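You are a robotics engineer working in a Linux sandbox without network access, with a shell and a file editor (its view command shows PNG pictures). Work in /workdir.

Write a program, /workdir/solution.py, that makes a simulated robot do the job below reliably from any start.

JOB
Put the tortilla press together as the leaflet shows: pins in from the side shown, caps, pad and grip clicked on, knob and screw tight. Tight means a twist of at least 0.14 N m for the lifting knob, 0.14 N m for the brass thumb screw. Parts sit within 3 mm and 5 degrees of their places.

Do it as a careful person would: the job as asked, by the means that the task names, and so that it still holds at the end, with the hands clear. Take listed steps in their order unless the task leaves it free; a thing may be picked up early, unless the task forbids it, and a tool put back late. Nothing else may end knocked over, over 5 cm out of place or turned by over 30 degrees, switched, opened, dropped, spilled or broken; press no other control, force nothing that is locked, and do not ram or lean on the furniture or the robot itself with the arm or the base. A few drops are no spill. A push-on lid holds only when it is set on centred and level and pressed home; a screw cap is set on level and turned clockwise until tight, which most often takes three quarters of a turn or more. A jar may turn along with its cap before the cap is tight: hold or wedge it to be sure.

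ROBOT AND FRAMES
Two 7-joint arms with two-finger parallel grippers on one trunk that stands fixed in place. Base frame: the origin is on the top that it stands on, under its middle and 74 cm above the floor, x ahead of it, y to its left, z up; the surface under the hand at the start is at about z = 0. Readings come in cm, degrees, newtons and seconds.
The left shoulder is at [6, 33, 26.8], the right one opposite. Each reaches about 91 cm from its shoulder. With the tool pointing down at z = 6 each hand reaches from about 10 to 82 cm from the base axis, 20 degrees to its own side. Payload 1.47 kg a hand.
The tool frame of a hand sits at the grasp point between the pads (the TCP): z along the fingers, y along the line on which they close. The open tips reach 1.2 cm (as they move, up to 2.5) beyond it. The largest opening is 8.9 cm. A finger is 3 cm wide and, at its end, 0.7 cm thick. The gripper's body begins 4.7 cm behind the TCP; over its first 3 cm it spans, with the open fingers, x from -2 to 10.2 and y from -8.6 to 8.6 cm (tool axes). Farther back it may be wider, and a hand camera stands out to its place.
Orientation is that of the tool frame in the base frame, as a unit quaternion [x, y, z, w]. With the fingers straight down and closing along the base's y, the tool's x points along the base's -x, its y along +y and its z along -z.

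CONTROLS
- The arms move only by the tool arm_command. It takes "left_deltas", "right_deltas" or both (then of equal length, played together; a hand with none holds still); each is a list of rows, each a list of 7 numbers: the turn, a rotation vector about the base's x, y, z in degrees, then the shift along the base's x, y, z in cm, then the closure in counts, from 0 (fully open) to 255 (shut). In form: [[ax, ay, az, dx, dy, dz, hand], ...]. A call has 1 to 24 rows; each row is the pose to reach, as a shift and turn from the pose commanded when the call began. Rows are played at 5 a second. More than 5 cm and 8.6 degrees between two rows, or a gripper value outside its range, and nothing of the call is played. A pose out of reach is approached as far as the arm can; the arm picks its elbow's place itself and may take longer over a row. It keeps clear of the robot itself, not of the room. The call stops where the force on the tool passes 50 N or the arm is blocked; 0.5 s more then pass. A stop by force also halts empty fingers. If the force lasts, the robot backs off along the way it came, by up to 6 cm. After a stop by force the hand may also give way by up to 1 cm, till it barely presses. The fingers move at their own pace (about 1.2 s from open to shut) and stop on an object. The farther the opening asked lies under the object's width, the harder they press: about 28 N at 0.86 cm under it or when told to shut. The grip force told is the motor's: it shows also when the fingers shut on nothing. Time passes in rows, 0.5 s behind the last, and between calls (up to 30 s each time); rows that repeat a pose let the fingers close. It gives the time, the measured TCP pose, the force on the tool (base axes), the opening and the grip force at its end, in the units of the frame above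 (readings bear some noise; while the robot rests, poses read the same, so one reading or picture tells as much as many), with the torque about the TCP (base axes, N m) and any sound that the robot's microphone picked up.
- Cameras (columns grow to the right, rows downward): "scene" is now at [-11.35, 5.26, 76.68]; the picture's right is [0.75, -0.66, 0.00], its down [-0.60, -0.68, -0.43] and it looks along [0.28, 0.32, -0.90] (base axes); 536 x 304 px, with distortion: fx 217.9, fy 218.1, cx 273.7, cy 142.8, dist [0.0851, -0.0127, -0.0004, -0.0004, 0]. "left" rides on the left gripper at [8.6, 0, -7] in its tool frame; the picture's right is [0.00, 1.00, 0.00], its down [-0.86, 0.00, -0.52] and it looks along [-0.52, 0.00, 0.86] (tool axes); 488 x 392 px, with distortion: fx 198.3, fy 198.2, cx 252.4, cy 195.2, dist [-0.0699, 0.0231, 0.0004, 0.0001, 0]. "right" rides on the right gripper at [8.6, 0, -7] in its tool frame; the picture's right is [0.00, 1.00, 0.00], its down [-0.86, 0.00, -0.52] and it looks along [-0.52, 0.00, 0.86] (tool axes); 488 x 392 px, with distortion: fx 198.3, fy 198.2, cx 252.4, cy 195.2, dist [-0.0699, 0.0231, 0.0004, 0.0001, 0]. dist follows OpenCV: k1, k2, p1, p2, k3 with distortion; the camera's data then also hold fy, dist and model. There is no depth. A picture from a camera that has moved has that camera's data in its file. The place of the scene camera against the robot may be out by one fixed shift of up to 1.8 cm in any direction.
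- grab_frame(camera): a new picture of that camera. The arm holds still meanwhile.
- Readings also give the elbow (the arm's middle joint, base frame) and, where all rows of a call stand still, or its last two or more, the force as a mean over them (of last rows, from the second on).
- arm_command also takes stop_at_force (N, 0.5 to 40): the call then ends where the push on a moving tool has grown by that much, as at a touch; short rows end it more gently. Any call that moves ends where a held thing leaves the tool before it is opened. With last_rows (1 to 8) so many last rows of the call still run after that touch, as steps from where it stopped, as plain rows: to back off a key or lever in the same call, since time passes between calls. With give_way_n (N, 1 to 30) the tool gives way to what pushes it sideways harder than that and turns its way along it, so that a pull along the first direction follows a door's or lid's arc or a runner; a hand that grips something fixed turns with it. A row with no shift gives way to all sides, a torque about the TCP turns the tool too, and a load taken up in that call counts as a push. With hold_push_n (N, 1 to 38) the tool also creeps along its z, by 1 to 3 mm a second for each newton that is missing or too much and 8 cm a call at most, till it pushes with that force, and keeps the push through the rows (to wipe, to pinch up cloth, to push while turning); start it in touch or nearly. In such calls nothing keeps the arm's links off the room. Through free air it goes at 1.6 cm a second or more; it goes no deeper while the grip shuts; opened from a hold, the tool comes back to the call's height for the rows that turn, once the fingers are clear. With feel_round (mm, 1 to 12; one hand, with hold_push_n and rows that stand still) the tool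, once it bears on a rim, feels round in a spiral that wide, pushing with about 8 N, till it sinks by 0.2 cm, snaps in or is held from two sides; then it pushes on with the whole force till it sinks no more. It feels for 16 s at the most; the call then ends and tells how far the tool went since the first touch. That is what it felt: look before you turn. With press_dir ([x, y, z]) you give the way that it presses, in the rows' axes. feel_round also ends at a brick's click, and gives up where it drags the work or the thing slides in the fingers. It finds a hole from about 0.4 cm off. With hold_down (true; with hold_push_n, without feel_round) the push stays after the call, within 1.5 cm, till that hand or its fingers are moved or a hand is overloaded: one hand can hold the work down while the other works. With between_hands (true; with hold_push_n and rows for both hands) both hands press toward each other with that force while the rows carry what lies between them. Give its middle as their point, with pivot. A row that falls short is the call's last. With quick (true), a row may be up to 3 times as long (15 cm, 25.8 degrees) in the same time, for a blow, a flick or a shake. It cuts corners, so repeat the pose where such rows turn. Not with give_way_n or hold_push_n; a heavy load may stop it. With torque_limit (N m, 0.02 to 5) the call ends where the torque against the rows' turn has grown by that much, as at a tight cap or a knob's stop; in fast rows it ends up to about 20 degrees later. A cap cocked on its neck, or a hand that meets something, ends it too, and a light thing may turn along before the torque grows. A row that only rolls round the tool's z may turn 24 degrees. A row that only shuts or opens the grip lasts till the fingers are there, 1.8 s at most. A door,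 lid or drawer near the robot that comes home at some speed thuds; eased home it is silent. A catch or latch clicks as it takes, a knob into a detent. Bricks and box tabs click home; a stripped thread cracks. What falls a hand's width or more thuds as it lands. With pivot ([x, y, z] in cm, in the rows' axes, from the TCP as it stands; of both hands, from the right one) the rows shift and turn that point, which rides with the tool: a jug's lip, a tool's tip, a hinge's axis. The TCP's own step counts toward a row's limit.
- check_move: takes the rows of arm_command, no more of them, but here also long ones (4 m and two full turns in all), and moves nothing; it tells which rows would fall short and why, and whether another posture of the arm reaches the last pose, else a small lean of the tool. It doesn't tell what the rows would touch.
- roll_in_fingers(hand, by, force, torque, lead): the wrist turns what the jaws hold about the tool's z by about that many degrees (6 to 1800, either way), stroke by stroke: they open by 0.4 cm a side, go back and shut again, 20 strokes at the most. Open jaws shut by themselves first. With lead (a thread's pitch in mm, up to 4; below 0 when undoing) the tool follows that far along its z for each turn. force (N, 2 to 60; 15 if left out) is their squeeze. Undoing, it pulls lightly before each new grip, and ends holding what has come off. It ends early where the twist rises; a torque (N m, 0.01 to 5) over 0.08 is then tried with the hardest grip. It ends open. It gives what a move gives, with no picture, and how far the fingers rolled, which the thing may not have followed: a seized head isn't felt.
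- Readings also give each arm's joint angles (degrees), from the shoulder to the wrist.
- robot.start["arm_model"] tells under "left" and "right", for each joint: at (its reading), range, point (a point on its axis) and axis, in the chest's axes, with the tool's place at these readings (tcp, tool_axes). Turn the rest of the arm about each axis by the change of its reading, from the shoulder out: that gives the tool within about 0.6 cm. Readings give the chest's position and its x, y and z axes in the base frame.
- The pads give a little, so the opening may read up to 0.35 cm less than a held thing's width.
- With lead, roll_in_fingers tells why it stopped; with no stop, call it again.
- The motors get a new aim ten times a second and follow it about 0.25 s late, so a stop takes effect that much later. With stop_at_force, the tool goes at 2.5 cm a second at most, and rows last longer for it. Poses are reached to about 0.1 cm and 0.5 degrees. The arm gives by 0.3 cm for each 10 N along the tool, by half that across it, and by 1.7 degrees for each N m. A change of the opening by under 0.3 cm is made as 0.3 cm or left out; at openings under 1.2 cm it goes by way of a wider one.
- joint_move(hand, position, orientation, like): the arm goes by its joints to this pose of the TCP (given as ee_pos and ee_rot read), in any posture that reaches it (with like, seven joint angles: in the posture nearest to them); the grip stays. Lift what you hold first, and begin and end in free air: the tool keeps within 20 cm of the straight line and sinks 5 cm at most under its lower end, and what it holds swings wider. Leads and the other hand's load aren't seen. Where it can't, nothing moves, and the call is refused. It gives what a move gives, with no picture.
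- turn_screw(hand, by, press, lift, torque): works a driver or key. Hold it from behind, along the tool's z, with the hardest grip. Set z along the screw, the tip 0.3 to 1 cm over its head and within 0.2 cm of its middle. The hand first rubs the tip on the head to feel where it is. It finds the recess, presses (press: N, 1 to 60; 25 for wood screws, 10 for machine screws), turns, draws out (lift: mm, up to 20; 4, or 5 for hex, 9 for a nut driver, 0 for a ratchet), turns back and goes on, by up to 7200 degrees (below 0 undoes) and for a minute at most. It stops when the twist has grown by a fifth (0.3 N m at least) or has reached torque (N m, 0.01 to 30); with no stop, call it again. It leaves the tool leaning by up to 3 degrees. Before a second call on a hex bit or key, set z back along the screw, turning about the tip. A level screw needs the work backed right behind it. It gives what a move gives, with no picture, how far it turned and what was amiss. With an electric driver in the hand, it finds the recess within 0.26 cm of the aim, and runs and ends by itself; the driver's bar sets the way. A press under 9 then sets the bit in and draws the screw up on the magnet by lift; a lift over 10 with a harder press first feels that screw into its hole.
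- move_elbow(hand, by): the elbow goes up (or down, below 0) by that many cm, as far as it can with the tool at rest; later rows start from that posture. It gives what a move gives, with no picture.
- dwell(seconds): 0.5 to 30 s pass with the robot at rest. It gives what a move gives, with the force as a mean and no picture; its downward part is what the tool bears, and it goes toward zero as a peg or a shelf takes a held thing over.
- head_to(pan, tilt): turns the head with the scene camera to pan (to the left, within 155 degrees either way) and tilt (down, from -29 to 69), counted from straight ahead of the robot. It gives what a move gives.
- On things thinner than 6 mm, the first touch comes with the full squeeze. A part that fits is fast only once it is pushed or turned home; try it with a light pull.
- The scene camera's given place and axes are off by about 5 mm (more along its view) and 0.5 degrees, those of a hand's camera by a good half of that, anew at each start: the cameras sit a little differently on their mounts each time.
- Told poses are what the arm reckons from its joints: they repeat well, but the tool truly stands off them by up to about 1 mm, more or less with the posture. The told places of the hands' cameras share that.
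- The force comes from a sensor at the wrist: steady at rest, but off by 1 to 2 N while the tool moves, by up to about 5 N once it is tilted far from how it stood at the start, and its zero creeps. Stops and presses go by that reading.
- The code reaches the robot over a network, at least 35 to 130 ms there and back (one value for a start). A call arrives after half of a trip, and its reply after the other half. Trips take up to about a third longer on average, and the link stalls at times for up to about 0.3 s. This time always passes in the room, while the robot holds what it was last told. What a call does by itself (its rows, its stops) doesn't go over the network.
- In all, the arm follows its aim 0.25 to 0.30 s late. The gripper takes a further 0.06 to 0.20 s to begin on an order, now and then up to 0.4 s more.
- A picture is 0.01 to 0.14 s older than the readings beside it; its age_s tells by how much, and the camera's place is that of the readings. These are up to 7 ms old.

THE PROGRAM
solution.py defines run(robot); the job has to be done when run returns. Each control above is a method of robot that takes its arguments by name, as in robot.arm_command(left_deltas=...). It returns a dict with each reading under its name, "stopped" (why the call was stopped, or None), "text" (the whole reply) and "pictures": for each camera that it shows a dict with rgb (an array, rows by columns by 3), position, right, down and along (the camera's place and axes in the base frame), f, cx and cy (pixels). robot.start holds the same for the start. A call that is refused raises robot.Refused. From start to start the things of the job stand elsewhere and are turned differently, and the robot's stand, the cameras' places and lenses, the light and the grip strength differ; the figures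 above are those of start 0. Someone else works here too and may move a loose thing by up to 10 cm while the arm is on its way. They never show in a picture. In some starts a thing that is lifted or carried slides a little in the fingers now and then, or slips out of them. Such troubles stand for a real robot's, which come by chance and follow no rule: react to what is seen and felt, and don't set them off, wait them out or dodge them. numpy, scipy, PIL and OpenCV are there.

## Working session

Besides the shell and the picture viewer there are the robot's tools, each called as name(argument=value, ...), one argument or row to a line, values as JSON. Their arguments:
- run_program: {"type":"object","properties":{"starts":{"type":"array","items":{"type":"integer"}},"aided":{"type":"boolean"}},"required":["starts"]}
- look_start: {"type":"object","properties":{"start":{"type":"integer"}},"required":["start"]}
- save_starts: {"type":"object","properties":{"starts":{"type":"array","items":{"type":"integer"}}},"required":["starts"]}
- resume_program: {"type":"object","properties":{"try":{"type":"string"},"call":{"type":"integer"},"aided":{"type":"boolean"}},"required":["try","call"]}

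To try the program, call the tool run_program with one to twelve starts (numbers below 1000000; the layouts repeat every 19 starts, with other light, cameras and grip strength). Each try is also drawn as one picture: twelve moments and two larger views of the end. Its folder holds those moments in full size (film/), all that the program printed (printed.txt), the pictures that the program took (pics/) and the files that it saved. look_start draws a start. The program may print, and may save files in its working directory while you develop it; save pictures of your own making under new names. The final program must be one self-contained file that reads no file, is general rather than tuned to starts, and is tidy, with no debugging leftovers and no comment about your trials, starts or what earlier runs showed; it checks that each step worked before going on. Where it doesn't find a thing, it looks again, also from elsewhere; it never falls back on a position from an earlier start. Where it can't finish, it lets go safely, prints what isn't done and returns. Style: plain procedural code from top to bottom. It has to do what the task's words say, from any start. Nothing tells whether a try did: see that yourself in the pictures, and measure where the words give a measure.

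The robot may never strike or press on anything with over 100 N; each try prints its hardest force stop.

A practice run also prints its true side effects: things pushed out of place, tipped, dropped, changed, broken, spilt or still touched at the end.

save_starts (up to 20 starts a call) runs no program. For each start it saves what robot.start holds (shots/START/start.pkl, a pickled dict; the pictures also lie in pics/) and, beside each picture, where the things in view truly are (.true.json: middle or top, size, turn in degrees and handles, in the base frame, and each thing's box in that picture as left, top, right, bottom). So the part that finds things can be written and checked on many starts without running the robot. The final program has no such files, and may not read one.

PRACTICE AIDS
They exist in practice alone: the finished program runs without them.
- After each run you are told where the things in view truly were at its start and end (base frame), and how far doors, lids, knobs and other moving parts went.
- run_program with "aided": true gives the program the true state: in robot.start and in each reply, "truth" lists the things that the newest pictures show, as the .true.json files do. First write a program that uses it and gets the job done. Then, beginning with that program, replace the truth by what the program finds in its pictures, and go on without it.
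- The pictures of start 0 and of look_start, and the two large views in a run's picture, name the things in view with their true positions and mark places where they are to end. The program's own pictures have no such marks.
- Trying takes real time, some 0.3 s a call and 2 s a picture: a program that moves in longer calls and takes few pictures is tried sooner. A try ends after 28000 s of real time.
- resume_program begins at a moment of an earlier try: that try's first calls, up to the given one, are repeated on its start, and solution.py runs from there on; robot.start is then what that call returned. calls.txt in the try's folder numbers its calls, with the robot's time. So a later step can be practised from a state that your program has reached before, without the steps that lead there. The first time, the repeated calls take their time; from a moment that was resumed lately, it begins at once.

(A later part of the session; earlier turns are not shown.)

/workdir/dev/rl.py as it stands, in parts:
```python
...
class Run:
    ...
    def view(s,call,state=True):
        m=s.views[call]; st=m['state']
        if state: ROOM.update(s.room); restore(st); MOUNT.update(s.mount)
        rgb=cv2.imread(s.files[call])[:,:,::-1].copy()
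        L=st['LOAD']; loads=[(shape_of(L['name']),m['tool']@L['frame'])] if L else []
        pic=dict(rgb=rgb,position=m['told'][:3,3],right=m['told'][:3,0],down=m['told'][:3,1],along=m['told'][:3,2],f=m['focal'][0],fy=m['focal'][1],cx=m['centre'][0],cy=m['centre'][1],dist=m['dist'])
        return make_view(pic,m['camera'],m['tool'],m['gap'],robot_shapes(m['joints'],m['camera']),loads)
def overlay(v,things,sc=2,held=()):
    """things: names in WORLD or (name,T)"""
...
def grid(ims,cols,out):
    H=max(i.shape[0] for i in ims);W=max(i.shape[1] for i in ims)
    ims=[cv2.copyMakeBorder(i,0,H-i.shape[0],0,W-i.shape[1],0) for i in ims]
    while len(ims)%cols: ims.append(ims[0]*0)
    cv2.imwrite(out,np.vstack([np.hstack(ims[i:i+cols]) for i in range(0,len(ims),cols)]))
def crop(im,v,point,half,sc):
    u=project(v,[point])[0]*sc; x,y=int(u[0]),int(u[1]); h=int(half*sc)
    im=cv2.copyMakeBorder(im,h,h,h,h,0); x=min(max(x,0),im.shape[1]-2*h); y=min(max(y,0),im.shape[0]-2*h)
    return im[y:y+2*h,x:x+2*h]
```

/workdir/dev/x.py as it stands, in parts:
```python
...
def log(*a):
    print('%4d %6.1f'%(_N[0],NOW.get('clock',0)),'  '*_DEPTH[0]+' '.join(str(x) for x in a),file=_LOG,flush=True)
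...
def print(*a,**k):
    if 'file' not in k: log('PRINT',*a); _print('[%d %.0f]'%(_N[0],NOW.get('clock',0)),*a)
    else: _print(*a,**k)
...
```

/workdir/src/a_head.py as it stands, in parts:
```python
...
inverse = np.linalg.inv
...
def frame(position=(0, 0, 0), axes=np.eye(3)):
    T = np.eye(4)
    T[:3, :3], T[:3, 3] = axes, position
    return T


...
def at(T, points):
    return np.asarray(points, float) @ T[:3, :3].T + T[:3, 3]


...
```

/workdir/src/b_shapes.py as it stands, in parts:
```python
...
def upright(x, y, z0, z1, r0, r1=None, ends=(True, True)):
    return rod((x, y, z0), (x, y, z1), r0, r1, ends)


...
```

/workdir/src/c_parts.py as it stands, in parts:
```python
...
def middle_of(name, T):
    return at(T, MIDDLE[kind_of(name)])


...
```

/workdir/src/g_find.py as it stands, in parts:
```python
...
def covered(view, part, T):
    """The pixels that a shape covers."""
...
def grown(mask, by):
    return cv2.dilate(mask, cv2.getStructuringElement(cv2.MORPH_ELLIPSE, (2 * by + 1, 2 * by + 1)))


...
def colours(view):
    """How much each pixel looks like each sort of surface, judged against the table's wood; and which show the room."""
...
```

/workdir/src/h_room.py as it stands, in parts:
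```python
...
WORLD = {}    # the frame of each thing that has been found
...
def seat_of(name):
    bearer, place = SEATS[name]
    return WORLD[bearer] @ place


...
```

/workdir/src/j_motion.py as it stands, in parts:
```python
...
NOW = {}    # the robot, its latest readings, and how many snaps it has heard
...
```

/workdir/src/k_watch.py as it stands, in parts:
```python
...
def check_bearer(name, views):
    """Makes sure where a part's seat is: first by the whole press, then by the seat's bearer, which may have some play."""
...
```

```bash
cd /workdir; cat dev/x.py dev/mk.sh dev/emb.py dev/lg.sh dev/rl.py dev/ov.py dev/ed.py
```

```text
# ======================================================== development logger
import pickle, time, traceback, copy
np.set_printoptions(precision=2, suppress=True, linewidth=200)
TN={'base':'press base','board':'parts board','liner':'press liner','plate':'top plate','pad':'lever pad','knob':'lifting knob','screw':'brass thumb screw','lever':'press lever','grip':'lever grip','pin':'hinge pin','cap':'pin cap'}
_LOG=open('log.txt','w'); _N=[0]; _VIEWS=[]; _STATES=[]; _DEPTH=[0]
def log(*a):
    print('%4d %6.1f'%(_N[0],NOW.get('clock',0)),'  '*_DEPTH[0]+' '.join(str(x) for x in a),file=_LOG,flush=True)
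def ps(T): return '%s x%.1f z%s'%(T[:3,3],heading(T[:3,0]),np.round(T[:3,2],3))
def terr(name,T):
    if T is None: return ''
    k=kind_of(name); ts=[t for t in (NOW.get('truth') or []) if t['name']==TN[k]]
    if not ts: return ''
    m=middle_of(name,T); t=min(ts,key=lambda t:np.linalg.norm(m-t['centre']))
    if k in RESTS: return 'ERR %s tilt %.0f/%s'%(m-t['centre'],angle(T[:3,2],Z),t['tilt'])
    yaw=heading(T[:3,0])
    return 'ERR %s yaw %.1f'%(m-t['centre'],wrap(yaw-t['yaw']))
class _Spy:
    def __init__(s,r): s._r=r; s.start=r.start; s.Refused=r.Refused
    def __getattr__(s,n):
        f=getattr(s._r,n)
        def g(**k):
            _N[0]+=1
            try: r=f(**k)
            except s._r.Refused as e:
                log('REFUSED',n,str(e)[:200]); raise
            if n=='grab_frame':
                if 'truth' in r: NOW['truth']=r['truth']
                return r
            h=k.get('hand') or ('left' if 'left_deltas' in k else 'right')
            ex=[l for l in r['text'].split('\n') if l.startswith(('heard','fingers rolled'))]
            F=np.array(r[h+'_force'])
            if r['stopped'] or ex or np.linalg.norm(F)>4 or n!='arm_command':
                log('.',n[:5],h[0],r[h+'_ee_pos'],'F',F,'gap',r[h+'_finger_gap'],(r['stopped'] or '')[:70],ex or '','t=%.1f'%r['clock'])
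            return r
        return g
def _wrap(fn,before=None,after=None,indent=False):
    f=globals()[fn]
    def g(*a,**k):
        if before: log(before(*a,**k))
        _DEPTH[0]+=indent; t0=time.process_time()
        try: r=f(*a,**k)
        finally: _DEPTH[0]-=indent
        if after:
            s=after(r,*a,**k)
            if s: log(s+(' cpu %.1f'%(time.process_time()-t0) if time.process_time()-t0>1 else ''))
        return r
    globals()[fn]=g
def _state(): return copy.deepcopy(dict(WORLD=WORLD,BEARER=BEARER,MOUNT=MOUNT,LOAD=LOAD,LOST=LOST,DONE=DONE,FAILED=FAILED,BUSY=BUSY,CLOSURE=CLOSURE,WOOD=WOOD,NOW={k:v for k,v in NOW.items() if k not in ('robot','pictures','arm_model')}))
def _looked(v,hand):
    _VIEWS.append(dict(call=_N[0],camera=hand,told=v['tool']@MOUNT[hand],focal=v['focal'],centre=v['centre'],dist=v['dist'],tool=v['tool'],gap=v['gap'],joints={h:joints_of(h) for h in HANDS},state=_state()))
    return 'look %s %s'%(hand,ps(tool(hand)))
def _work(name):
    _STATES.append((_N[0],name,_state())); return '== work_on '+name
def _way(w): return w and '%s cost %.1f start-tool %s goal-tool %s'%(w['hand'],w['cost'],ps(w['start']@w['grasp']),ps(w['goal']@w['grasp']))
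_wrap('look',after=_looked)
_wrap('work_on',before=_work,indent=True)
_wrap('fit_mount',after=lambda r,v:'mount %s share %.2f'%(r[0][:3,3]-[8.6,0,-7],r[1]))
_wrap('search',after=lambda r,n,*a:'search %s mark %.2f %s %s'%(n,r[0],r[1] is not None and ps(r[1]),terr(n,r[1])))
_wrap('way_to_seat',after=lambda r,n,s:_DEPTH[0]<=2 and 'way_to_seat %s'%_way(r))
_wrap('way_by_table',after=lambda r,n,s:'way_by_table %s'%_way(r),indent=True)
_wrap('roomier_place',after=lambda r:'roomier %s from %s'%(r is not None and ps(r),ps(WORLD['base'])))
_wrap('push',after=lambda r,h,g,l,*a:'push left %.2f lim %s at %s'%(r,l,tool(h)[:3,3]))
_wrap('travel',after=lambda r,h,g:'travelled %s %s q%s'%(h,ps(tool(h)),joints_of(h).round(0)))
_wrap('out_of_seat',after=lambda r,n,*a:'out_of_seat %s %.2f'%(n,r))
_wrap('close_at',after=lambda r,h,g,n:'closed on %s gap %.2f at %s'%(n,gap(h),ps(tool(h))))
_wrap('let_go',after=lambda r,h,o:'let go')
_LAST={}
_fit=fit
def fit(name,T,views,*a,**k):
    r=_fit(name,T,views,*a,**k); _LAST.setdefault('shares',[]).append(r[1]); return r
_judged=judged
def judged(*a,**k):
    r=_judged(*a,**k); _LAST.setdefault('marks',[]).append(r[0]); return r
def _clear(f):
    def g(*a,**k):
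        _LAST.clear(); return f(*a,**k)
    return g
for _n in ('refit','check_loose','check_load'): globals()[_n]=_clear(globals()[_n])
_wrap('refit',after=lambda r,n,v,*a,**k:'refit %s %s share %.2f col %.2f %s %s'%(n,r,max(_LAST['shares']),colour_match(n,WORLD[n],v),ps(WORLD[n]),terr(n,WORLD[n])))
_wrap('check_loose',after=lambda r,n,v:'loose %s mark %.2f %s %s'%(n,max(_LAST['marks']),ps(WORLD[n]),terr(n,WORLD[n])))
_wrap('check_load',after=lambda r,v:'load share %.2f n%d moved %s turned %s %s'%(max(_LAST['shares']),len(_LAST['shares']),middle_of(LOAD['name'],LOAD['frame'])-middle_of(LOAD['name'],LOAD['taken']),rotation_between(LOAD['taken'],LOAD['frame']).round(1),terr(LOAD['name'],load_frame()))+' TAKEN '+terr(LOAD['name'],tool(LOAD['hand'])@LOAD['taken'])+' s0 %.2f'%_LAST['shares'][0])
_wrap('lose',before=lambda n,w:'LOSE %s %s marks %s'%(n,w,np.round(max(_LAST.get('marks',[0])),2)))
for _n in ('find','fetch','deliver','set_down','make_room','clear_away'): _wrap(_n,before=lambda *a,_n=_n:_n+' '+' '.join(a),indent=True)
_print=print
def print(*a,**k):
    if 'file' not in k: log('PRINT',*a); _print('[%d %.0f]'%(_N[0],NOW.get('clock',0)),*a)
    else: _print(*a,**k)
_run=run
def run(robot):
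    try: _run(_Spy(robot))
    except Exception:
        print(traceback.format_exc()[-1200:])
    finally:
        pickle.dump(dict(views=_VIEWS,states=_STATES,ROOM={k:(v.astype(np.float16) if v.dtype.kind=='f' else v) for k,v in ROOM.items()}),open('log.pkl','wb'))
        print('cpu %.0f'%time.process_time())
#!/bin/bash
# mk.sh [experiment.py] : library + logger + experiment -> solution.py
cd /workdir; cat $(ls src/[a-y]_*.py) dev/x.py $1 > solution.py; python3 -c "import ast;ast.parse(open('solution.py').read())"; date
"""emb.py run call experiment.py : builds solution.py that restores the logged state at that call (a view's call or a work_on call) and runs exp(robot)"""
import sys,base64,zlib,subprocess
exec(open('/workdir/dev/rl.py').read())
R=Run(sys.argv[1]); call=int(sys.argv[2])
cands=[(c,0,v['state']) for c,v in R.views.items() if c<=call]+[(c,1,st) for c,n,st in R.states if c<=call]
c,_,st=sorted(cands,key=lambda x:x[:2])[-1]
st=copy.deepcopy(st); st['MOUNT']=R.mount
st['NOW']={k:v for k,v in st['NOW'].items() if k in ('snaps','surveys','troubles','slid','seen closely')}
room={k:(v.astype(np.float16) if v.dtype.kind=='f' else v) for k,v in R.room.items()}
blob=base64.b64encode(zlib.compress(pickle.dumps((st,room),2))).decode()
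open('/tmp/exp.py','w').write('''
import base64,zlib
_BLOB=%r
def _run(robot):
    st,room=pickle.loads(zlib.decompress(base64.b64decode(_BLOB)))
    for k,v in st.items():
        g=globals()[k]
        if isinstance(g,list): g[:]=v
        else: g.update(v)
    ROOM.update({k:(v.astype(np.float32) if v.dtype.kind=='f' else v) for k,v in room.items()})
    NOW.update(robot.start,robot=robot)
    if 'left_ee_pos' not in NOW or 'right_ee_pos' not in NOW: call('dwell',seconds=0.5)
    _N[0]=%d
    exp(robot)
'''%(blob,call)+open(sys.argv[3]).read())
print('state of call',c); subprocess.call(['/workdir/dev/mk.sh','/tmp/exp.py'])
#!/bin/bash
# lg.sh run from to [width]
awk -v a=$2 -v b=$3 '$1>=a && $1<=b' /workdir/runs/$1/log.txt | grep -v " look \|== work_on" | sed -E 's/  +/ /g; s/stopped in row ([0-9]+) \([a-z]+ hand\): the force on the tool changed.*  ?t=/STOP\1 t=/; s/\[ /[/g' | cut -c1-${4:-190}
"""Offline access to the views of a logged run: R=Run('026_start1'); v=R.view(191) restores the state and gives the view."""
import pickle,glob,sys,time,copy,os
for f in sorted(glob.glob('/workdir/src/[a-y]_*.py')): exec(open(f).read())
np.set_printoptions(precision=2, suppress=True, linewidth=200)
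TN={'base':'press base','board':'parts board','liner':'press liner','plate':'top plate','pad':'lever pad','knob':'lifting knob','screw':'brass thumb screw','lever':'press lever','grip':'lever grip','pin':'hinge pin','cap':'pin cap'}
def ps(T): return '%s x%.1f z%s'%(T[:3,3],heading(T[:3,0]),np.round(T[:3,2],3))
def terr(name,T):
    if T is None: return ''
    k=kind_of(name); ts=[t for t in (NOW.get('truth') or []) if t['name']==TN[k]]
    if not ts: return ''
    m=middle_of(name,T); t=min(ts,key=lambda t:np.linalg.norm(m-t['centre']))
    if k in RESTS: return 'ERR %s tilt %.0f/%s'%(m-t['centre'],angle(T[:3,2],Z),t['tilt'])
    return 'ERR %s yaw %.1f'%(m-t['centre'],wrap(heading(T[:3,0])-t['yaw']))
def restore(st):
    st=copy.deepcopy(st)
    for T in st['WORLD'].values(): T[:3,:3]=Rotation.from_matrix(T[:3,:3]).as_matrix()
    for k,v in st.items():
        g=globals()[k]
        if isinstance(g,list): g[:]=v
        else: g.clear(); g.update(v)
class Run:
    def __init__(s,name):
        s.dir='/workdir/runs/'+name; d=pickle.load(open(s.dir+'/log.pkl','rb'))
        s.views={v['call']:v for v in d['views']}; s.files=dict(zip(s.views,sorted((f for f in glob.glob(s.dir+'/pics/*.png') if not os.path.basename(f).startswith('000')),key=lambda f:int(os.path.basename(f).split('_')[0])))); s.states=d['states']
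        s.room={k:(v.astype(np.float32) if v.dtype.kind=='f' else v) for k,v in d['ROOM'].items()}; ROOM.update(s.room)
        s.mount=None; m={}
        for h in HANDS:
            cs=[c for c in sorted(s.views) if s.views[c]['camera']==h][:3]
            if len(cs)==3:
                v0=s.views[cs[0]]; MOUNT[h]=inverse(v0['tool'])@v0['told']; m[h]=fit_mount([s.view(c,False) for c in cs])[0]
        s.mount=m; MOUNT.update(m)
    def state(s,call):
        ROOM.update(s.room); restore([st for st in s.states if st[0]<=call][-1][2]); MOUNT.update(s.mount)
    def view(s,call,state=True):
        m=s.views[call]; st=m['state']
        if state: ROOM.update(s.room); restore(st); MOUNT.update(s.mount)
        rgb=cv2.imread(s.files[call])[:,:,::-1].copy()
        L=st['LOAD']; loads=[(shape_of(L['name']),m['tool']@L['frame'])] if L else []
        pic=dict(rgb=rgb,position=m['told'][:3,3],right=m['told'][:3,0],down=m['told'][:3,1],along=m['told'][:3,2],f=m['focal'][0],fy=m['focal'][1],cx=m['centre'][0],cy=m['centre'][1],dist=m['dist'])
        return make_view(pic,m['camera'],m['tool'],m['gap'],robot_shapes(m['joints'],m['camera']),loads)
def overlay(v,things,sc=2,held=()):
    """things: names in WORLD or (name,T)"""
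    im=cv2.resize(v['rgb'][:,:,::-1],None,fx=sc,fy=sc,interpolation=cv2.INTER_CUBIC)
    for th in things:
        n,T=(th,WORLD[th]) if isinstance(th,str) else th
        isload=LOAD and LOAD['name']==n
        p,uv,nr=seen_edges(v,shape_of(n),T,[] if isload else (neighbours(n,T) if n in WORLD else [])+v['loads'])
        if len(p)<2: continue
        off,st=edge_offsets(v,uv,nr,1.5); ok=(abs(off)<1.1)&(st>4)
        for u,o in zip(uv,ok): cv2.circle(im,tuple(int(round(x*16)) for x in (u+.5)*sc-.5),12,(0,255,0) if o else (255,0,255),-1,cv2.LINE_AA,4)
    return im
def grid(ims,cols,out):
    H=max(i.shape[0] for i in ims);W=max(i.shape[1] for i in ims)
    ims=[cv2.copyMakeBorder(i,0,H-i.shape[0],0,W-i.shape[1],0) for i in ims]
    while len(ims)%cols: ims.append(ims[0]*0)
    cv2.imwrite(out,np.vstack([np.hstack(ims[i:i+cols]) for i in range(0,len(ims),cols)]))
def crop(im,v,point,half,sc):
    u=project(v,[point])[0]*sc; x,y=int(u[0]),int(u[1]); h=int(half*sc)
    im=cv2.copyMakeBorder(im,h,h,h,h,0); x=min(max(x,0),im.shape[1]-2*h); y=min(max(y,0),im.shape[0]-2*h)
    return im[y:y+2*h,x:x+2*h]
"""ov.py out cols scale run:call:name,name ..."""
exec(open('/workdir/dev/rl.py').read())
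ims=[]
for a in sys.argv[4:]:
    r,c,n=a.split(':'); R=Run(r); v=R.view(int(c))
    th=[x for x in n.split(',') if x in WORLD]+([(LOAD['name'],load_frame())] if LOAD and 'L' in n.split(',') else [])
    ims.append(overlay(v,th,float(sys.argv[3])))
grid(ims,int(sys.argv[2]),'/workdir/v/'+sys.argv[1]+'.png')
def sub(f,a,b):
    f='/workdir/'+f; s=open(f).read(); assert a in s,(f,a); open(f,'w').write(s.replace(a,b))
def between(f,a,b,new):
    f='/workdir/'+f; s=open(f).read(); i=s.index(a); j=s.index(b,i) if b else len(s); open(f,'w').write(s[:i]+new+s[j:])
```

```bash
cd /workdir; for s in 1 2 3 8 10 12 13 14 15 16 17 18; do echo "== $s"; grep -v '^ *$' runs/032_start$s/printed.txt | cut -c1-120 | uniq | head -24; done
```

```text
== 1
[419 983] The press is put together.
[419 983] cpu 59
== 2
[143 266] back cap: the base did not follow the hand
[435 1077] The press is put together.
[435 1077] cpu 74
== 3
[28 69] liner: the liner is not where it was
[36 82] liner: there is no way to take the liner
[37 90] Not done: liner, plate, back pin, back cap, pad, knob, screw, lever, front pin, front cap, grip
[37 90] cpu 33
== 8
[42 96] liner: the base did not follow the hand
[117 199] back pin: the back pin or its seat has shifted
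[120 201] back pin: the back pin or its seat has shifted
[124 205] back pin: the back pin or its seat has shifted
[380 912] front pin: the front pin is not on its seat
[480 1090] front pin: the front pin can't be found
[489 1110] front pin: there is no way to take the front pin
[490 1127] Not done: front pin, front cap, grip
[490 1127] cpu 107
== 10
[151 273] pad: the pad is stuck
[328 836] front pin: the base did not follow the hand
[345 881] front pin: the base did not follow the hand
[364 931] front pin: the front pin does not go home
[412 1002] front cap: the front cap is not on its seat
[557 1258] The press is put together.
[557 1258] cpu 102
== 12
[211 352] knob: the knob is not where it was
[435 1003] The press is put together.
[435 1003] cpu 73
== 13
[81 143] plate: the plate lies askew
[369 904] front pin: the front pin is not on its seat
[403 966] front pin: the front pin can't be found
[435 1024] front pin: the front pin can't be found
[467 1081] front pin: the front pin can't be found
[499 1137] front pin: the front pin can't be found
[529 1192] front pin: the front pin can't be found
[561 1249] front pin: the front pin can't be found
[591 1302] front pin: the front pin can't be found
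[621 1358] front pin: the front pin can't be found
[653 1416] front pin: the front pin can't be found
[683 1469] front pin: the front pin can't be found
[713 1525] front pin: the front pin can't be found
[745 1583] front pin: the front pin can't be found
[775 1636] front pin: the front pin can't be found
[805 1691] front pin: the front pin can't be found
[837 1748] front pin: the front pin can't be found
[838 1755] Not done: front pin, front cap, grip
[838 1755] cpu 199
== 14
[94 165] back pin: the back pin is not on its seat
[123 214] back pin: the back pin can't be found
[153 268] back pin: the back pin can't be found
[189 327] back pin: the back pin can't be found
[223 383] back pin: the back pin can't be found
[251 434] back pin: the back pin can't be found
[285 491] back pin: the back pin can't be found
[313 539] back pin: the back pin can't be found
[349 601] back pin: the back pin can't be found
[381 655] back pin: the back pin can't be found
[411 708] back pin: the back pin can't be found
[445 768] back pin: the back pin can't be found
[475 820] back pin: the back pin can't be found
[503 870] back pin: the back pin can't be found
[539 933] back pin: the back pin can't be found
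[571 987] back pin: the back pin can't be found
[572 994] Not done: back pin, back cap, pad, knob, screw, lever, front pin, front cap, grip
[572 994] cpu 171
== 15
[185 310] knob: the knob is not where it was
[342 848] front cap: the right hand did not get to [24. 31.  9.]
[353 864] front cap: the right hand did not get to [24. 37. 10.]
[356 866] front cap: the right hand did not get to [24. 37. 10.]
[436 1018] The press is put together.
[436 1018] cpu 64
== 16
[191 334] knob: the fingers met something on their way to the knob
[201 344] knob: the fingers met something on their way to the knob
[444 1071] The press is put together.
[444 1071] cpu 68
== 17
[46 98] liner: the base has been moved
[85 160] plate: the plate lies askew
[174 303] pad: the fingers met something on their way to the pad
[184 314] pad: the fingers met something on their way to the pad
[193 325] pad: the fingers met something on their way to the pad
[203 337] pad: the fingers met something on their way to the pad
[215 351] pad: the fingers met something on their way to the pad
[218 359] pad: the left hand did not get to [15. 30. 11.]
[225 376] pad: the left hand did not get to [15. 29. 11.]
[230 386] pad: the left hand did not get to [15. 29. 11.]
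[234 396] pad: the left hand did not get to [15. 29. 11.]
[245 413] pad: the fingers met something on their way to the pad
[255 424] pad: the fingers met something on their way to the pad
[264 435] pad: the fingers met something on their way to the pad
[267 442] pad: the left hand did not get to [15. 28. 11.]
[279 466] pad: the fingers met something on their way to the pad
[285 485] pad: the left hand did not get to [15. 28. 11.]
[297 506] pad: the fingers met something on their way to the pad
[300 516] Not done: pad, knob, screw, lever, front pin, front cap, grip
[300 516] cpu 92
== 18
[116 196] back cap: the back cap has slipped out of the fingers
[149 251] back cap: the back cap is not where it was
[179 303] back cap: the back cap is not on its seat
[258 452] pad: the fingers met something on their way to the pad
[272 477] pad: the fingers met something on their way to the pad
[584 1324] The press is put together.
[584 1324] cpu 79
```

```bash
cd /workdir; dev/lg.sh 032_start14 70 112 200
```

```text
 71 132.8 refit base True share 0.85 col 0.80 [20.12 58.99 0. ] x-74.3 z[0. 0. 1.] ERR [-0.08 -0.01 0.24] yaw -0.3
 71 132.8 refit plate True share 0.83 col 0.90 [20.14 59.01 2.51] x-74.1 z[0. 0. 1.] ERR [-0.02 0.02 -0.01] yaw -0.1
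 71 132.8 fetch back pin
 71 132.8 way_to_seat left cost 4.3 start-tool [29.27 36.75 4.17] x-86.2 z[-0.17 -0.01 -0.98] goal-tool [28.07 66.2 5.7 ] x-74.4 z[0. -0. -1.]
 72 136.8 travelled left [29.28 36.81 12.17] x-86.3 z[-0.17 -0.01 -0.98] q[-21. -32. 14. 162. 7. 59. -101.]
 74 137.6 refit board True share 0.97 col 0.75 [35.54 34.57 0. ] x-86.2 z[0. 0. 1.] ERR [0.04 0.07 0. ] yaw -0.2
 74 137.6 loose back pin mark 1.39 [29.6 27.73 2.1 ] x96.8 z[-0.08 1. -0. ] ERR [0.05 0.06 -0. ] tilt 90/90
 76 138.9 loose back pin mark 1.32 [29.6 27.74 2.1 ] x94.1 z[-0.07 1. -0. ] ERR [0.06 0.07 -0. ] tilt 90/90
 79 142.9 push left 0.06 lim 6 at [29.25 36.81 4.2 ]
 81 145.2 closed on back pin gap 1.60 at [29.23 36.83 4.2 ] x-85.7 z[-0.17 -0.02 -0.99]
 82 146.6 push left 0.05 lim 10 at [29.28 36.85 5.69]
 82 146.6 deliver back pin
 84 150.9 travelled left [25.92 73.65 9.19] x-74.5 z[-0. -0. -1.] q[-48. 9. -16. 131. 4. 41. -141.]
 85 150.9 load share 0.89 n5 moved [0.01 0.01 -0. ] turned [-0. 0. 0.2] ERR [0.02 0.06 0.06] tilt 90/90 TAKEN ERR [0.03 0.07 0.06] tilt 90/90 s0 0.89
 85 150.9 refit base True share 0.76 col 0.69 [20.21 59.07 0. ] x-74.2 z[0. 0. 1.] ERR [0.01 0.07 0.24] yaw -0.2
 86 153.3 push left 0.06 lim 6 at [26.09 73.69 5.73]
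 87 153.3 load share 0.90 n5 moved [-0.03 0.03 0. ] turned [-0. -0. 0.2] ERR [0.02 0.03 0.03] tilt 90/90 TAKEN ERR [0.06 0.01 0.03] tilt 90/90 s0 0.85
 87 153.3 refit base True share 0.73 col 0.56 [20.21 59.07 0. ] x-74.1 z[0. 0. 1.] ERR [0.01 0.07 0.24] yaw -0.1
 88 156.3 push left 0.05 lim 6 at [26.37 72.32 5.74]
 89 160.5 push left 0.05 lim 6 at [28.22 66.21 5.72]
 91 163.1 let go
 92 164.2 travelled left [28.13 66.29 10.15] x-74.2 z[0.01 0. -1. ] q[-42. -2. -14. 142. -0. 39. -130.]
 94 165.3 refit base True share 0.84 col 0.77 [20.21 59.09 0. ] x-74.2 z[0. 0. 1.] ERR [0.01 0.09 0.24] yaw -0.2
 94 165.3 refit back pin False share 0.43 col 0.25 [30.6 57.56 3.6 ] x0.0 z[-0.27 0.96 0. ] ERR [-0.02 0.14 0.1 ] tilt 90/90
 94 165.3 LOSE back pin is not on its seat marks 0
 94 165.3 PRINT back pin: the back pin is not on its seat
 94 165.3 find back pin
 96 171.1 travelled left [32.2 66.8 20.38] x60.1 z[-0.08 -0.15 -0.98] q[-40. 1. -12. 118. 2. 70. 6.]
 98 173.8 travelled left [35. 61.92 20.35] x-0.0 z[-0.17 -0. -0.98] q[-34. -4. -8. 124. -8. 67. -38.]
 100 178.2 travelled left [26.57 66.79 20.28] x120.0 z[0.08 -0.14 -0.99] q[-53. -9. -9. 130. 8. 64. 54.]
 101 178.2 search back pin mark 0.00 False cpu 5.0
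 103 187.8 travelled right [35.05 -13.98 33.99] x-15.1 z[0.25 -0.07 -0.97] q[-12. -45. 37. 131. 18. 75. 31.]
 107 190.6 . joint r [35.08, -13.97, 34.02] F [0. 0.4 0.1] gap 8.88 t=192.4
 108 194.0 travelled right [23.93 -5.05 33.96] x-15.0 z[0.25 -0.07 -0.97] q[42. -33. 19. 129. -4. 79. 74.]
 111 198.0 travelled right [34.99 12.05 34.07] x34.9 z[0.21 0.15 -0.97] q[46. -0. 14. 103. -6. 64. 27.]
```

```bash
cd /workdir; cat > /tmp/t.py <<'E'
exec(open('/workdir/dev/rl.py').read())
ims=[]
for r,c,n in (('032_start14',94,'back pin'),('032_start13',369,'front pin'),('032_start8',380,'front pin')):
    R=Run(r); v=R.view(c); check_bearer(n,[v]); WORLD[n]=seat_of(n)
    raw=cv2.resize(v['rgb'][:,:,::-1],None,fx=4,fy=4,interpolation=cv2.INTER_CUBIC)
    p=at(WORLD[n],(0,0,6.5))
    ims+= [crop(raw,v,p,70,4),crop(overlay(v,[n],4),v,p,70,4)]
grid(ims[0::2]+ims[1::2],3,'/workdir/v/a.png')
E
python3 /tmp/t.py; grep -h "refit \(back\|front\) pin" runs/032_*/log.txt | awk '{print $6,$8,$10}' | sort -k2 -n | head -30 | tr '\n' ';'
```

```text
False 0.43 0.25;False 0.47 0.20;True 0.48 0.27;True 0.49 0.26;False 0.53 0.21;True 0.53 0.25;True 0.53 0.27;True 0.55 0.25;True 0.59 0.22;True 0.59 0.24;True 0.60 0.26;True 0.62 0.21;True 0.62 0.24;True 0.63 0.20;True 0.63 0.26;True 0.64 0.21;True 0.66 0.17;True 0.66 0.20;True 0.67 0.21;True 0.68 0.12;True 0.68 0.22;True 0.68 0.25;True 0.69 0.28;True 0.70 0.14;True 0.74 0.21;True 0.75 0.18;True 0.75 0.24;True 0.77 0.22;True 0.78 0.20;True 0.78 0.26;
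```

View /workdir/v/a.png

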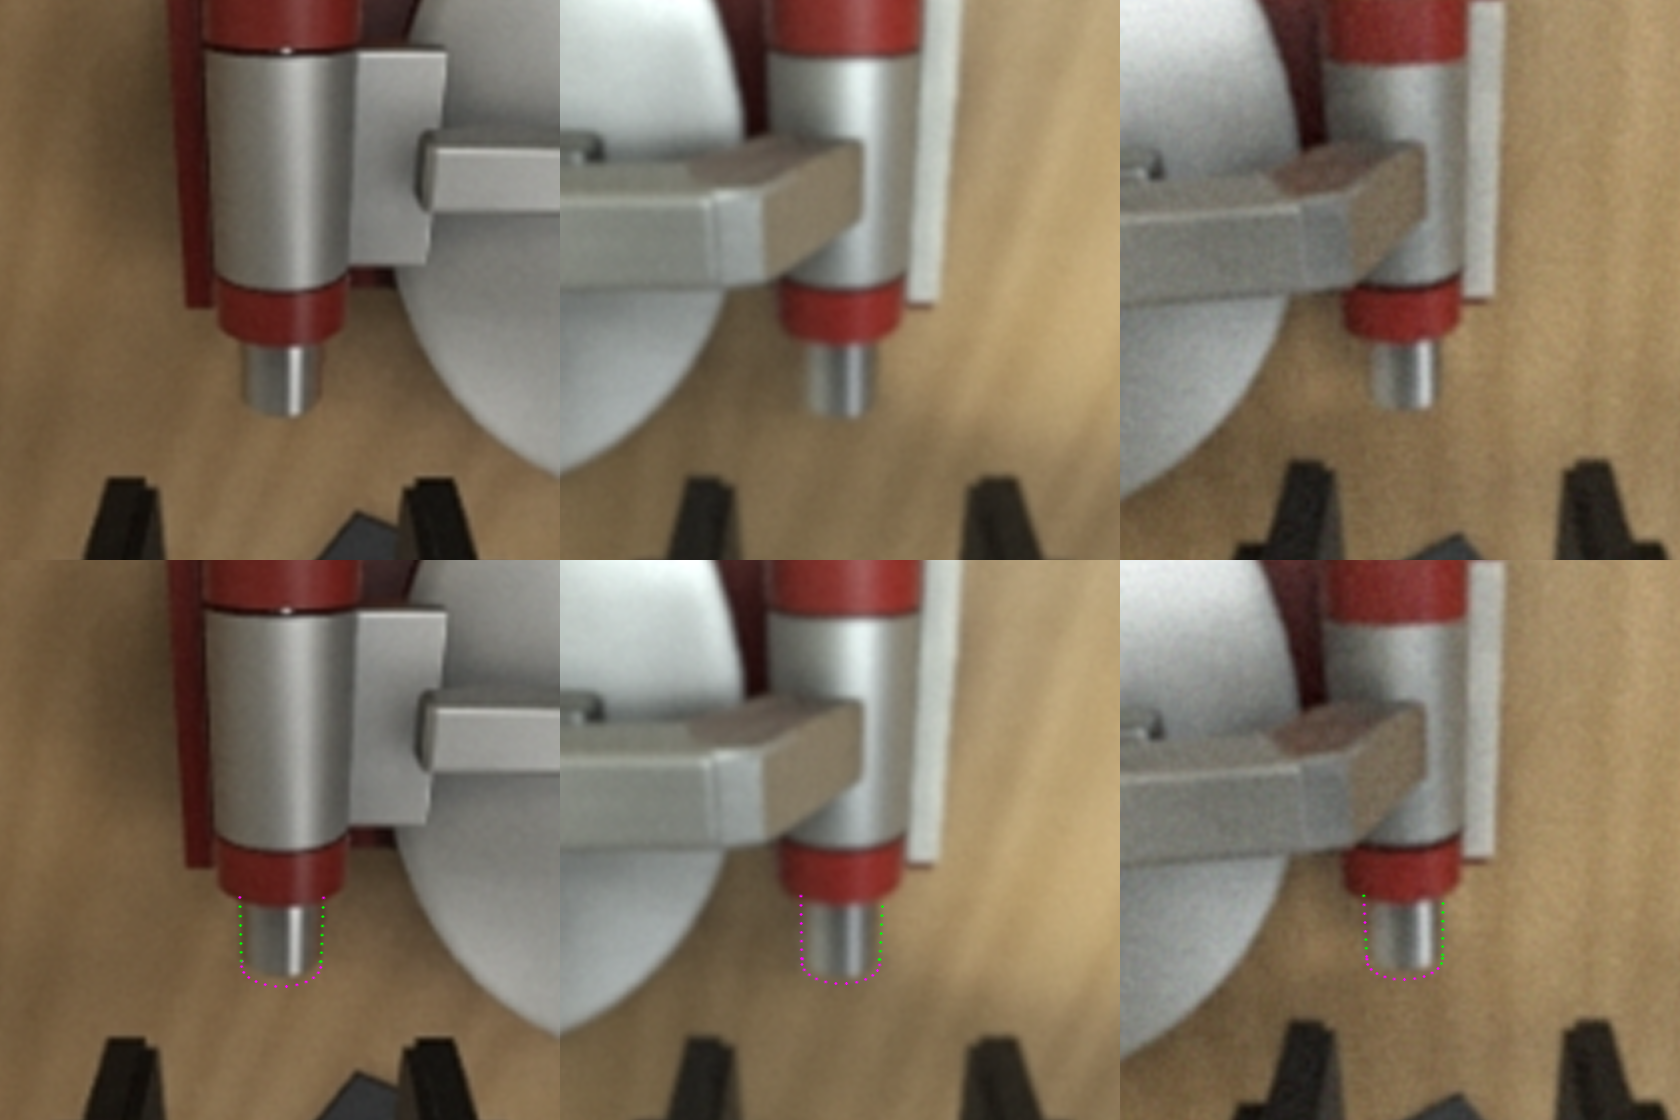

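```bash
cd /workdir; cat > dev/t_pin.py <<'E'
exec(open('/workdir/dev/rl.py').read())
import re
def cm(part,T,views,col='metal'):
    inner, outer = [], []
    for view in views:
        tones, mask = colours(view), covered(view, part, T)
        free = tones["room"] > 0
        own = tones[col]
        inner.append(own[free & (grown(1 - mask, 1) == 0)])
        outer.append(own[free & (grown(mask, 4) > grown(mask, 1))])
    inner, outer = np.concatenate(inner), np.concatenate(outer)
    return float(inner.mean() - outer.mean()) if min(len(inner), len(outer)) > 5 else 0.0
head=[upright(0,0,7.3,9.1,0.6)]
for r in sorted(glob.glob('/workdir/runs/032_*')):
    R=Run(os.path.basename(r))
    for l in open(r+'/log.txt'):
        m=re.match(r'\s*(\d+) .*refit (\w+ pin) (\w+) share ([\d.]+) col ([-\d.]+).*ERR (\[.*\])',l)
        if not m: continue
        c=int(m[1]); n=m[2]; v=R.view(c); check_bearer(n,[v]); seat=WORLD[n]=seat_of(n)
        t=min([t for t in NOW['truth'] if t['name']=='hinge pin'],key=lambda t:np.linalg.norm(t['centre']-middle_of(n,seat)))
        out=at(inverse(seat),t['centre'])[2]-4.55
        print(r[-7:],c,n,m[3],m[4],m[5],'true out %.2f'%out,np.array([cm(head,seat@frame(Z*b),[v]) for b in (-.3,0,.3,.6,1,2,3)]))
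E
python3 dev/t_pin.py | cut -c1-130 | awk 'NR%2==0 || /False/'
```

```text
_start1 123 back pin True 0.69 0.28 true out 0.08 [ 0.49  0.75  0.79  0.73  0.4  -0.08  0.  ]
_start1 333 front pin True 0.87 0.22 true out 0.06 [ 0.39  0.62  0.65  0.61  0.35 -0.06  0.  ]
_start1 415 front pin True 0.97 0.15 true out 0.14 [ 0.24  0.53  0.6   0.61  0.57  0.05 -0.03]
start10 119 back pin True 0.68 0.25 true out 0.02 [ 0.54  0.78  0.79  0.69  0.37 -0.09  0.  ]
start10 369 front pin True 0.94 0.17 true out 1.99 [0.06 0.08 0.03 0.12 0.25 0.55 0.44]
start10 480 front pin True 0.77 0.22 true out 0.22 [ 0.43  0.65  0.67  0.61  0.32 -0.06  0.  ]
start10 555 front pin True 0.79 0.14 true out 0.11 [ 0.2   0.51  0.56  0.57  0.55  0.04 -0.02]
start12 134 back pin True 0.75 0.18 true out -0.12 [ 0.56  0.59  0.6   0.54  0.24 -0.12  0.  ]
start12 382 front pin True 0.78 0.20 true out -0.03 [ 0.55  0.66  0.65  0.62  0.3  -0.12  0.  ]
start12 434 front pin True 0.70 0.14 true out 0.05 [ 0.36  0.62  0.65  0.67  0.57  0.   -0.01]
start13 151 back pin True 0.82 0.23 true out 0.12 [ 0.52  0.73  0.76  0.69  0.35 -0.07  0.  ]
start13 369 front pin False 0.47 0.20 true out -0.09 [ 0.26  0.45  0.46  0.47  0.46 -0.02  0.  ]
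start14 94 back pin False 0.43 0.25 true out -0.14 [ 0.3   0.57  0.58  0.6   0.53 -0.04  0.  ]
start15 130 back pin True 0.97 0.26 true out 0.04 [ 0.53  0.72  0.73  0.65  0.34 -0.11  0.  ]
start15 362 front pin True 0.80 0.16 true out -0.03 [ 0.44  0.54  0.54  0.49  0.25 -0.09  0.  ]
start15 432 front pin True 0.96 0.15 true out 0.14 [ 0.28  0.63  0.71  0.72  0.6   0.03 -0.03]
start16 125 back pin True 0.86 0.27 true out 0.08 [ 0.54  0.74  0.73  0.65  0.33 -0.1   0.  ]
start16 370 front pin True 0.83 0.21 true out 0.08 [ 0.4   0.59  0.59  0.56  0.3  -0.08  0.  ]
start16 440 front pin True 0.81 0.14 true out 0.05 [ 0.28  0.59  0.68  0.7   0.62  0.06 -0.05]
start17 149 back pin True 0.60 0.26 true out 0.10 [ 0.39  0.66  0.72  0.65  0.32 -0.08  0.  ]
start18 190 back pin True 0.74 0.21 true out 1.15 [-0.02  0.17  0.29  0.43  0.73  0.59  0.06]
start18 489 front pin True 0.66 0.20 true out -0.14 [ 0.37  0.49  0.5   0.51  0.42 -0.06  0.  ]
start18 571 back pin True 0.93 0.17 true out -0.05 [ 0.4   0.61  0.65  0.66  0.56  0.01 -0.01]
_start2 107 back pin True 0.80 0.24 true out -0.21 [ 0.35  0.51  0.52  0.54  0.47 -0.07  0.  ]
_start2 339 front pin True 0.53 0.25 true out -0.14 [ 0.25  0.54  0.56  0.57  0.54 -0.03  0.  ]
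_start2 417 back pin True 1.00 0.18 true out 0.11 [ 0.36  0.59  0.66  0.68  0.61  0.06 -0.03]
_start8 160 back pin True 0.62 0.24 true out -0.17 [ 0.39  0.57  0.58  0.6   0.53 -0.07  0.  ]
_start8 380 front pin False 0.53 0.21 true out -0.15 [ 0.35  0.47  0.48  0.49  0.45 -0.07  0.  ]
```

```bash
cd /workdir; dev/lg.sh 032_start17 155 234 210 | head -70
```

```text
 155 264.6 . arm_c l [38.88, 49.11, 4.74] F [-4.6 3.3 27. ] gap 8.96 t=271.5
 156 271.5 . arm_c l [38.79, 48.77, 5.62] F [4.8 2.8 3.2] gap 7.63 ['heard: snap'] t=273.6
 158 277.0 find pad
 159 279.8 travelled left [19.73 26.67 20.25] x-29.7 z[-0.15 0.09 -0.98] q[3. -65. 18. 163. 12. 90. -22.]
 161 282.6 travelled left [19.69 32.26 20.4 ] x30.0 z[-0.15 -0.09 -0.98] q[-23. -69. 14. 165. 14. 94. 10.]
 163 287.3 travelled left [14.9 23.78 20.32] x-90.2 z[0. 0.17 -0.98] q[33. -75. 17. 167. 8. 94. -54.]
 164 287.3 search pad mark 1.56 [14.73 29.46 0.02] x2.7 z[0. -0. 1.] ERR [-0.07 -0.04 0.02] tilt 0/0 cpu 2.1
 164 287.3 fetch pad
 164 287.3 way_to_seat None
 164 287.3 way_by_table left cost 11.8 start-tool [14.96 29.37 3.38] x-20.0 z[-0.47 0.17 -0.87] goal-tool [4.5 61.24 3.36] x90.0 z[-0. -0.5 -0.87] cpu 2.6
 165 295.3 travelled left [14.88 29.37 11.43] x-20.0 z[-0.47 0.17 -0.87] q[0. -46. 23. 171. 13. 84. -13.]
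 167 297.0 loose pad mark 1.34 [14.71 29.43 0.02] x2.7 z[0. -0. 1.] ERR [-0.09 -0.07 0.02] tilt 0/0
 169 298.0 loose pad mark 1.32 [14.73 29.44 0.03] x2.3 z[0. -0. 1.] ERR [-0.07 -0.06 0.03] tilt 0/0
 173 301.8 push left 7.55 lim 6 at [14.94 29.39 10.94]
 174 302.8 PRINT pad: the fingers met something on their way to the pad
 174 302.8 fetch pad
 174 302.8 way_to_seat None
 174 302.8 way_by_table left cost 12.1 start-tool [14.98 29.4 3.39] x-10.0 z[-0.49 0.09 -0.87] goal-tool [4.5 61.24 3.36] x90.0 z[-0. -0.5 -0.87] cpu 2.6
 176 308.4 travelled left [15.3 29.23 11.34] x-10.2 z[-0.49 0.09 -0.86] q[-4. -44. 22. 171. 14. 83. -8.]
 177 308.4 loose pad mark 1.41 [14.72 29.45 0.03] x2.3 z[0. -0. 1.] ERR [-0.08 -0.05 0.03] tilt 0/0
 179 309.4 loose pad mark 1.38 [14.74 29.46 0.03] x1.3 z[0. -0. 1.] ERR [-0.06 -0.04 0.03] tilt 0/0
 183 313.2 push left 7.61 lim 6 at [15.27 29.29 10.99]
 184 314.3 PRINT pad: the fingers met something on their way to the pad
 184 314.3 fetch pad
 184 314.3 way_to_seat None
 184 314.3 way_by_table left cost 12.1 start-tool [14.95 29.34 3.39] x-30.0 z[-0.43 0.25 -0.87] goal-tool [4.5 61.24 3.36] x90.0 z[-0. -0.5 -0.87] cpu 2.6
 185 319.1 travelled left [14.95 29.38 11.39] x-30.0 z[-0.43 0.25 -0.87] q[4. -47. 25. 171. 12. 83. -18.]
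 186 319.1 loose pad mark 1.28 [14.73 29.49 0.03] x2.1 z[0. -0. 1.] ERR [-0.07 -0.01 0.03] tilt 0/0
 188 320.2 loose pad mark 1.24 [14.73 29.48 0.04] x2.7 z[0. -0. 1.] ERR [-0.07 -0.02 0.04] tilt 0/0
 192 323.9 push left 7.49 lim 6 at [14.98 29.35 10.89]
 193 325.0 PRINT pad: the fingers met something on their way to the pad
 193 325.0 fetch pad
 193 325.0 way_to_seat None
 193 325.0 way_by_table left cost 12.6 start-tool [15.06 28.92 3.1 ] x-60.0 z[-0.25 0.43 -0.87] goal-tool [4.5 61.64 3.06] x90.0 z[-0. -0.5 -0.87] cpu 2.7
 195 330.9 travelled left [15.63 28.68 11.08] x-59.6 z[-0.25 0.43 -0.86] q[17. -48. 30. 172. 9. 80. -31.]
 196 330.9 loose pad mark 1.49 [14.72 29.46 0.04] x6.7 z[0. -0. 1.] ERR [-0.08 -0.04 0.04] tilt 0/0
 198 332.0 loose pad mark 1.44 [14.72 29.47 0.04] x15.0 z[0. -0. 1.] ERR [-0.08 -0.03 0.04] tilt 0/0
 202 335.7 push left 8.01 lim 6 at [15.63 28.69 11.08]
 203 336.8 PRINT pad: the fingers met something on their way to the pad
 203 336.8 fetch pad
 203 336.8 way_to_seat None
 203 336.8 way_by_table left cost 15.0 start-tool [14.95 28.86 3.09] x-70.0 z[-0.17 0.47 -0.87] goal-tool [4.5 61.64 3.06] x90.0 z[-0. -0.5 -0.87] cpu 2.7
 205 340.9 . joint l [15.87, 28.24, 18.0] F [-0.8 0.4 -0.1] gap 4.23 t=342.3
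 207 345.4 travelled left [15.82 28.5 11.28] x-70.0 z[-0.17 0.47 -0.86] q[46. -45. 3. 173. -9. 80. -19.]
 208 345.4 loose pad mark 1.55 [14.75 29.48 0.04] x14.9 z[0. -0. 1.] ERR [-0.05 -0.02 0.04] tilt 0/0
 210 346.4 loose pad mark 1.56 [14.71 29.5 0.04] x14.9 z[0. -0. 1.] ERR [-0.09 0. 0.04] tilt 0/0
 214 350.2 push left 8.04 lim 6 at [15.77 28.51 11.08]
 215 351.2 PRINT pad: the fingers met something on their way to the pad
 215 351.2 fetch pad
 215 351.2 way_to_seat None
 215 351.2 way_by_table left cost 15.8 start-tool [15.3 30.21 3.01] x-129.9 z[-0.46 -0.54 -0.71] goal-tool [-1.58 59.75 2.97] x180.0 z[-0.71 0. -0.71] cpu 2.7
 218 359.1 REFUSED joint_move it found no way there; nothing moved
 218 359.1 PRINT pad: the left hand did not get to [15. 30. 11.]
 218 359.1 fetch pad
 218 359.1 way_to_seat None
 218 359.1 way_by_table left cost 15.9 start-tool [14.71 28.58 3.01] x89.9 z[-0. 0.71 -0.71] goal-tool [-1.58 59.75 2.97] x180.0 z[-0.71 0. -0.71] cpu 2.9
 220 363.3 . joint l [16.87, 29.62, 17.96] F [-0.9 0.9 -0.4] gap 4.23 t=364.9
 225 376.3 REFUSED joint_move it found no way there; nothing moved
 225 376.3 PRINT pad: the left hand did not get to [15. 29. 11.]
 225 376.3 fetch pad
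 225 376.3 way_to_seat None
 225 376.3 way_by_table left cost 16.4 start-tool [14.87 28.59 3.01] x99.9 z[-0.12 0.7 -0.71] goal-tool [-1.58 59.75 2.97] x180.0 z[-0.71 0. -0.71] cpu 2.7
 227 380.4 . joint l [16.11, 28.02, 17.96] F [-0.1 0.4 -0.6] gap 4.23 t=382.3
 230 385.8 REFUSED joint_move it found no way there; nothing moved
 230 385.8 PRINT pad: the left hand did not get to [15. 29. 11.]
 230 385.8 fetch pad
 230 385.8 way_to_seat None
 230 385.8 way_by_table left cost 16.5 start-tool [14.82 28.87 3.09] x-80.0 z[-0.09 0.49 -0.87] goal-tool [4.5 61.64 3.06] x90.0 z[-0. -0.5 -0.87] cpu 2.8
 234 396.5 REFUSED joint_move it found no way there; nothing moved
 234 396.5 PRINT pad: the left hand did not get to [15. 29. 11.]
```

```bash
cd /workdir; sed -n 168,176p runs/032_start17/calls.txt | cut -c1-260; ls runs/032_start17; grep -h "travelled" runs/03[2]_*/log.txt runs/027_*/log.txt | sed -E 's/.*travelled (left|right) \[ *([^]]*)\].*q\[ *([^]]*)\]/\1 \2 \3/' | awk '$8>=171 {print}' | sort -k8 -n | awk '{print $1,$2,$3,$4,"|",$5,$6,$7,$8,$9,$10}' | tail -32
```

```text
168 298.0 s arm_command
169 298.2 s grab_frame
170 299.1 s arm_command
171 300.0 s arm_command
172 300.9 s arm_command
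173 301.8 s arm_command
174 302.8 s arm_command
175 307.3 s arm_command
176 308.4 s arm_command
calls.txt
film
film.png
log.pkl
log.txt
pics
printed.txt
solution.py
left 15.3 29.23 11.34 | -4. -44. 22. 171. 14. 83.
left 17.08 16.54 11.96 | 75. -51. -31. 171. -17. 63.
left 17.6 22.19 11.92 | 19. -51. 25. 171. 18. 74.
left 20.82 42.22 11.77 | -25. -48. -27. 171. -5. 67.
left 25.44 35.75 10.2 | -18. -40. 14. 171. 8. 58.
left 27.71 39.63 10.17 | -33. -38. 14. 171. 18. 51.
left 28.78 35.51 12.85 | -9. -45. 3. 171. 3. 54.
left 14.57 51.51 11.66 | -54. -45. -3. 172. -12. 59.
left 15.63 28.68 11.08 | 17. -48. 30. 172. 9. 80.
left 22.73 49.95 9.78 | -54. -37. 10. 172. 9. 45.
left 23.79 27.25 10.19 | -0. -44. 19. 172. 16. 61.
left 24.2 40.5 8.68 | -30. -37. 12. 172. 6. 54.
left 28.44 41.19 9.93 | -32. -38. 14. 172. 13. 45.
left 28.66 35.51 12.1 | -2. -44. -5. 172. -4. 53.
left 15.82 28.5 11.28 | 46. -45. 3. 173. -9. 80.
left 21.81 18.84 11.92 | 66. -54. -29. 173. -27. 60.
left 24.01 38.39 8.69 | -26. -39. 13. 173. 8. 56.
left 24.73 34.92 8.67 | -14. -39. 12. 173. 7. 55.
left 28.08 41.32 9.82 | -31. -39. 13. 173. 12. 45.
left 23.27 33.5 10.47 | -16. -49. 18. 174. 13. 64.
left 23.37 39.61 8.62 | -21. -40. 2. 174. -0. 55.
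left 28.11 37.9 9.18 | 5. -42. -23. 174. -20. 47.
left 11.43 48.91 11.81 | -26. -60. -24. 176. -37. 79.
left 4.71 6.73 11.39 | 52. -48. 28. 176. 64. 55.
left 17.69 37.31 9.08 | -21. -49. 12. 177. 4. 70.
left 28.53 24.52 12.32 | 26. -52. -4. 177. -10. 46.
left 19.39 29.2 10.7 | 35. -67. -30. 178. -24. 77.
left 21.76 33.03 11.85 | 3. -63. 26. 178. 5. 70.
left 19.37 29.27 10.73 | -2. -64. 18. 179. 18. 75.
left 19.3 29.44 10.65 | 10. -63. 2. 180. 4. 73.
left 19.39 29.36 10.6 | 6. -63. 7. 180. 8. 73.
left 19.18 28.21 10.33 | 5. -63. 3. 181. 11. 72.
```

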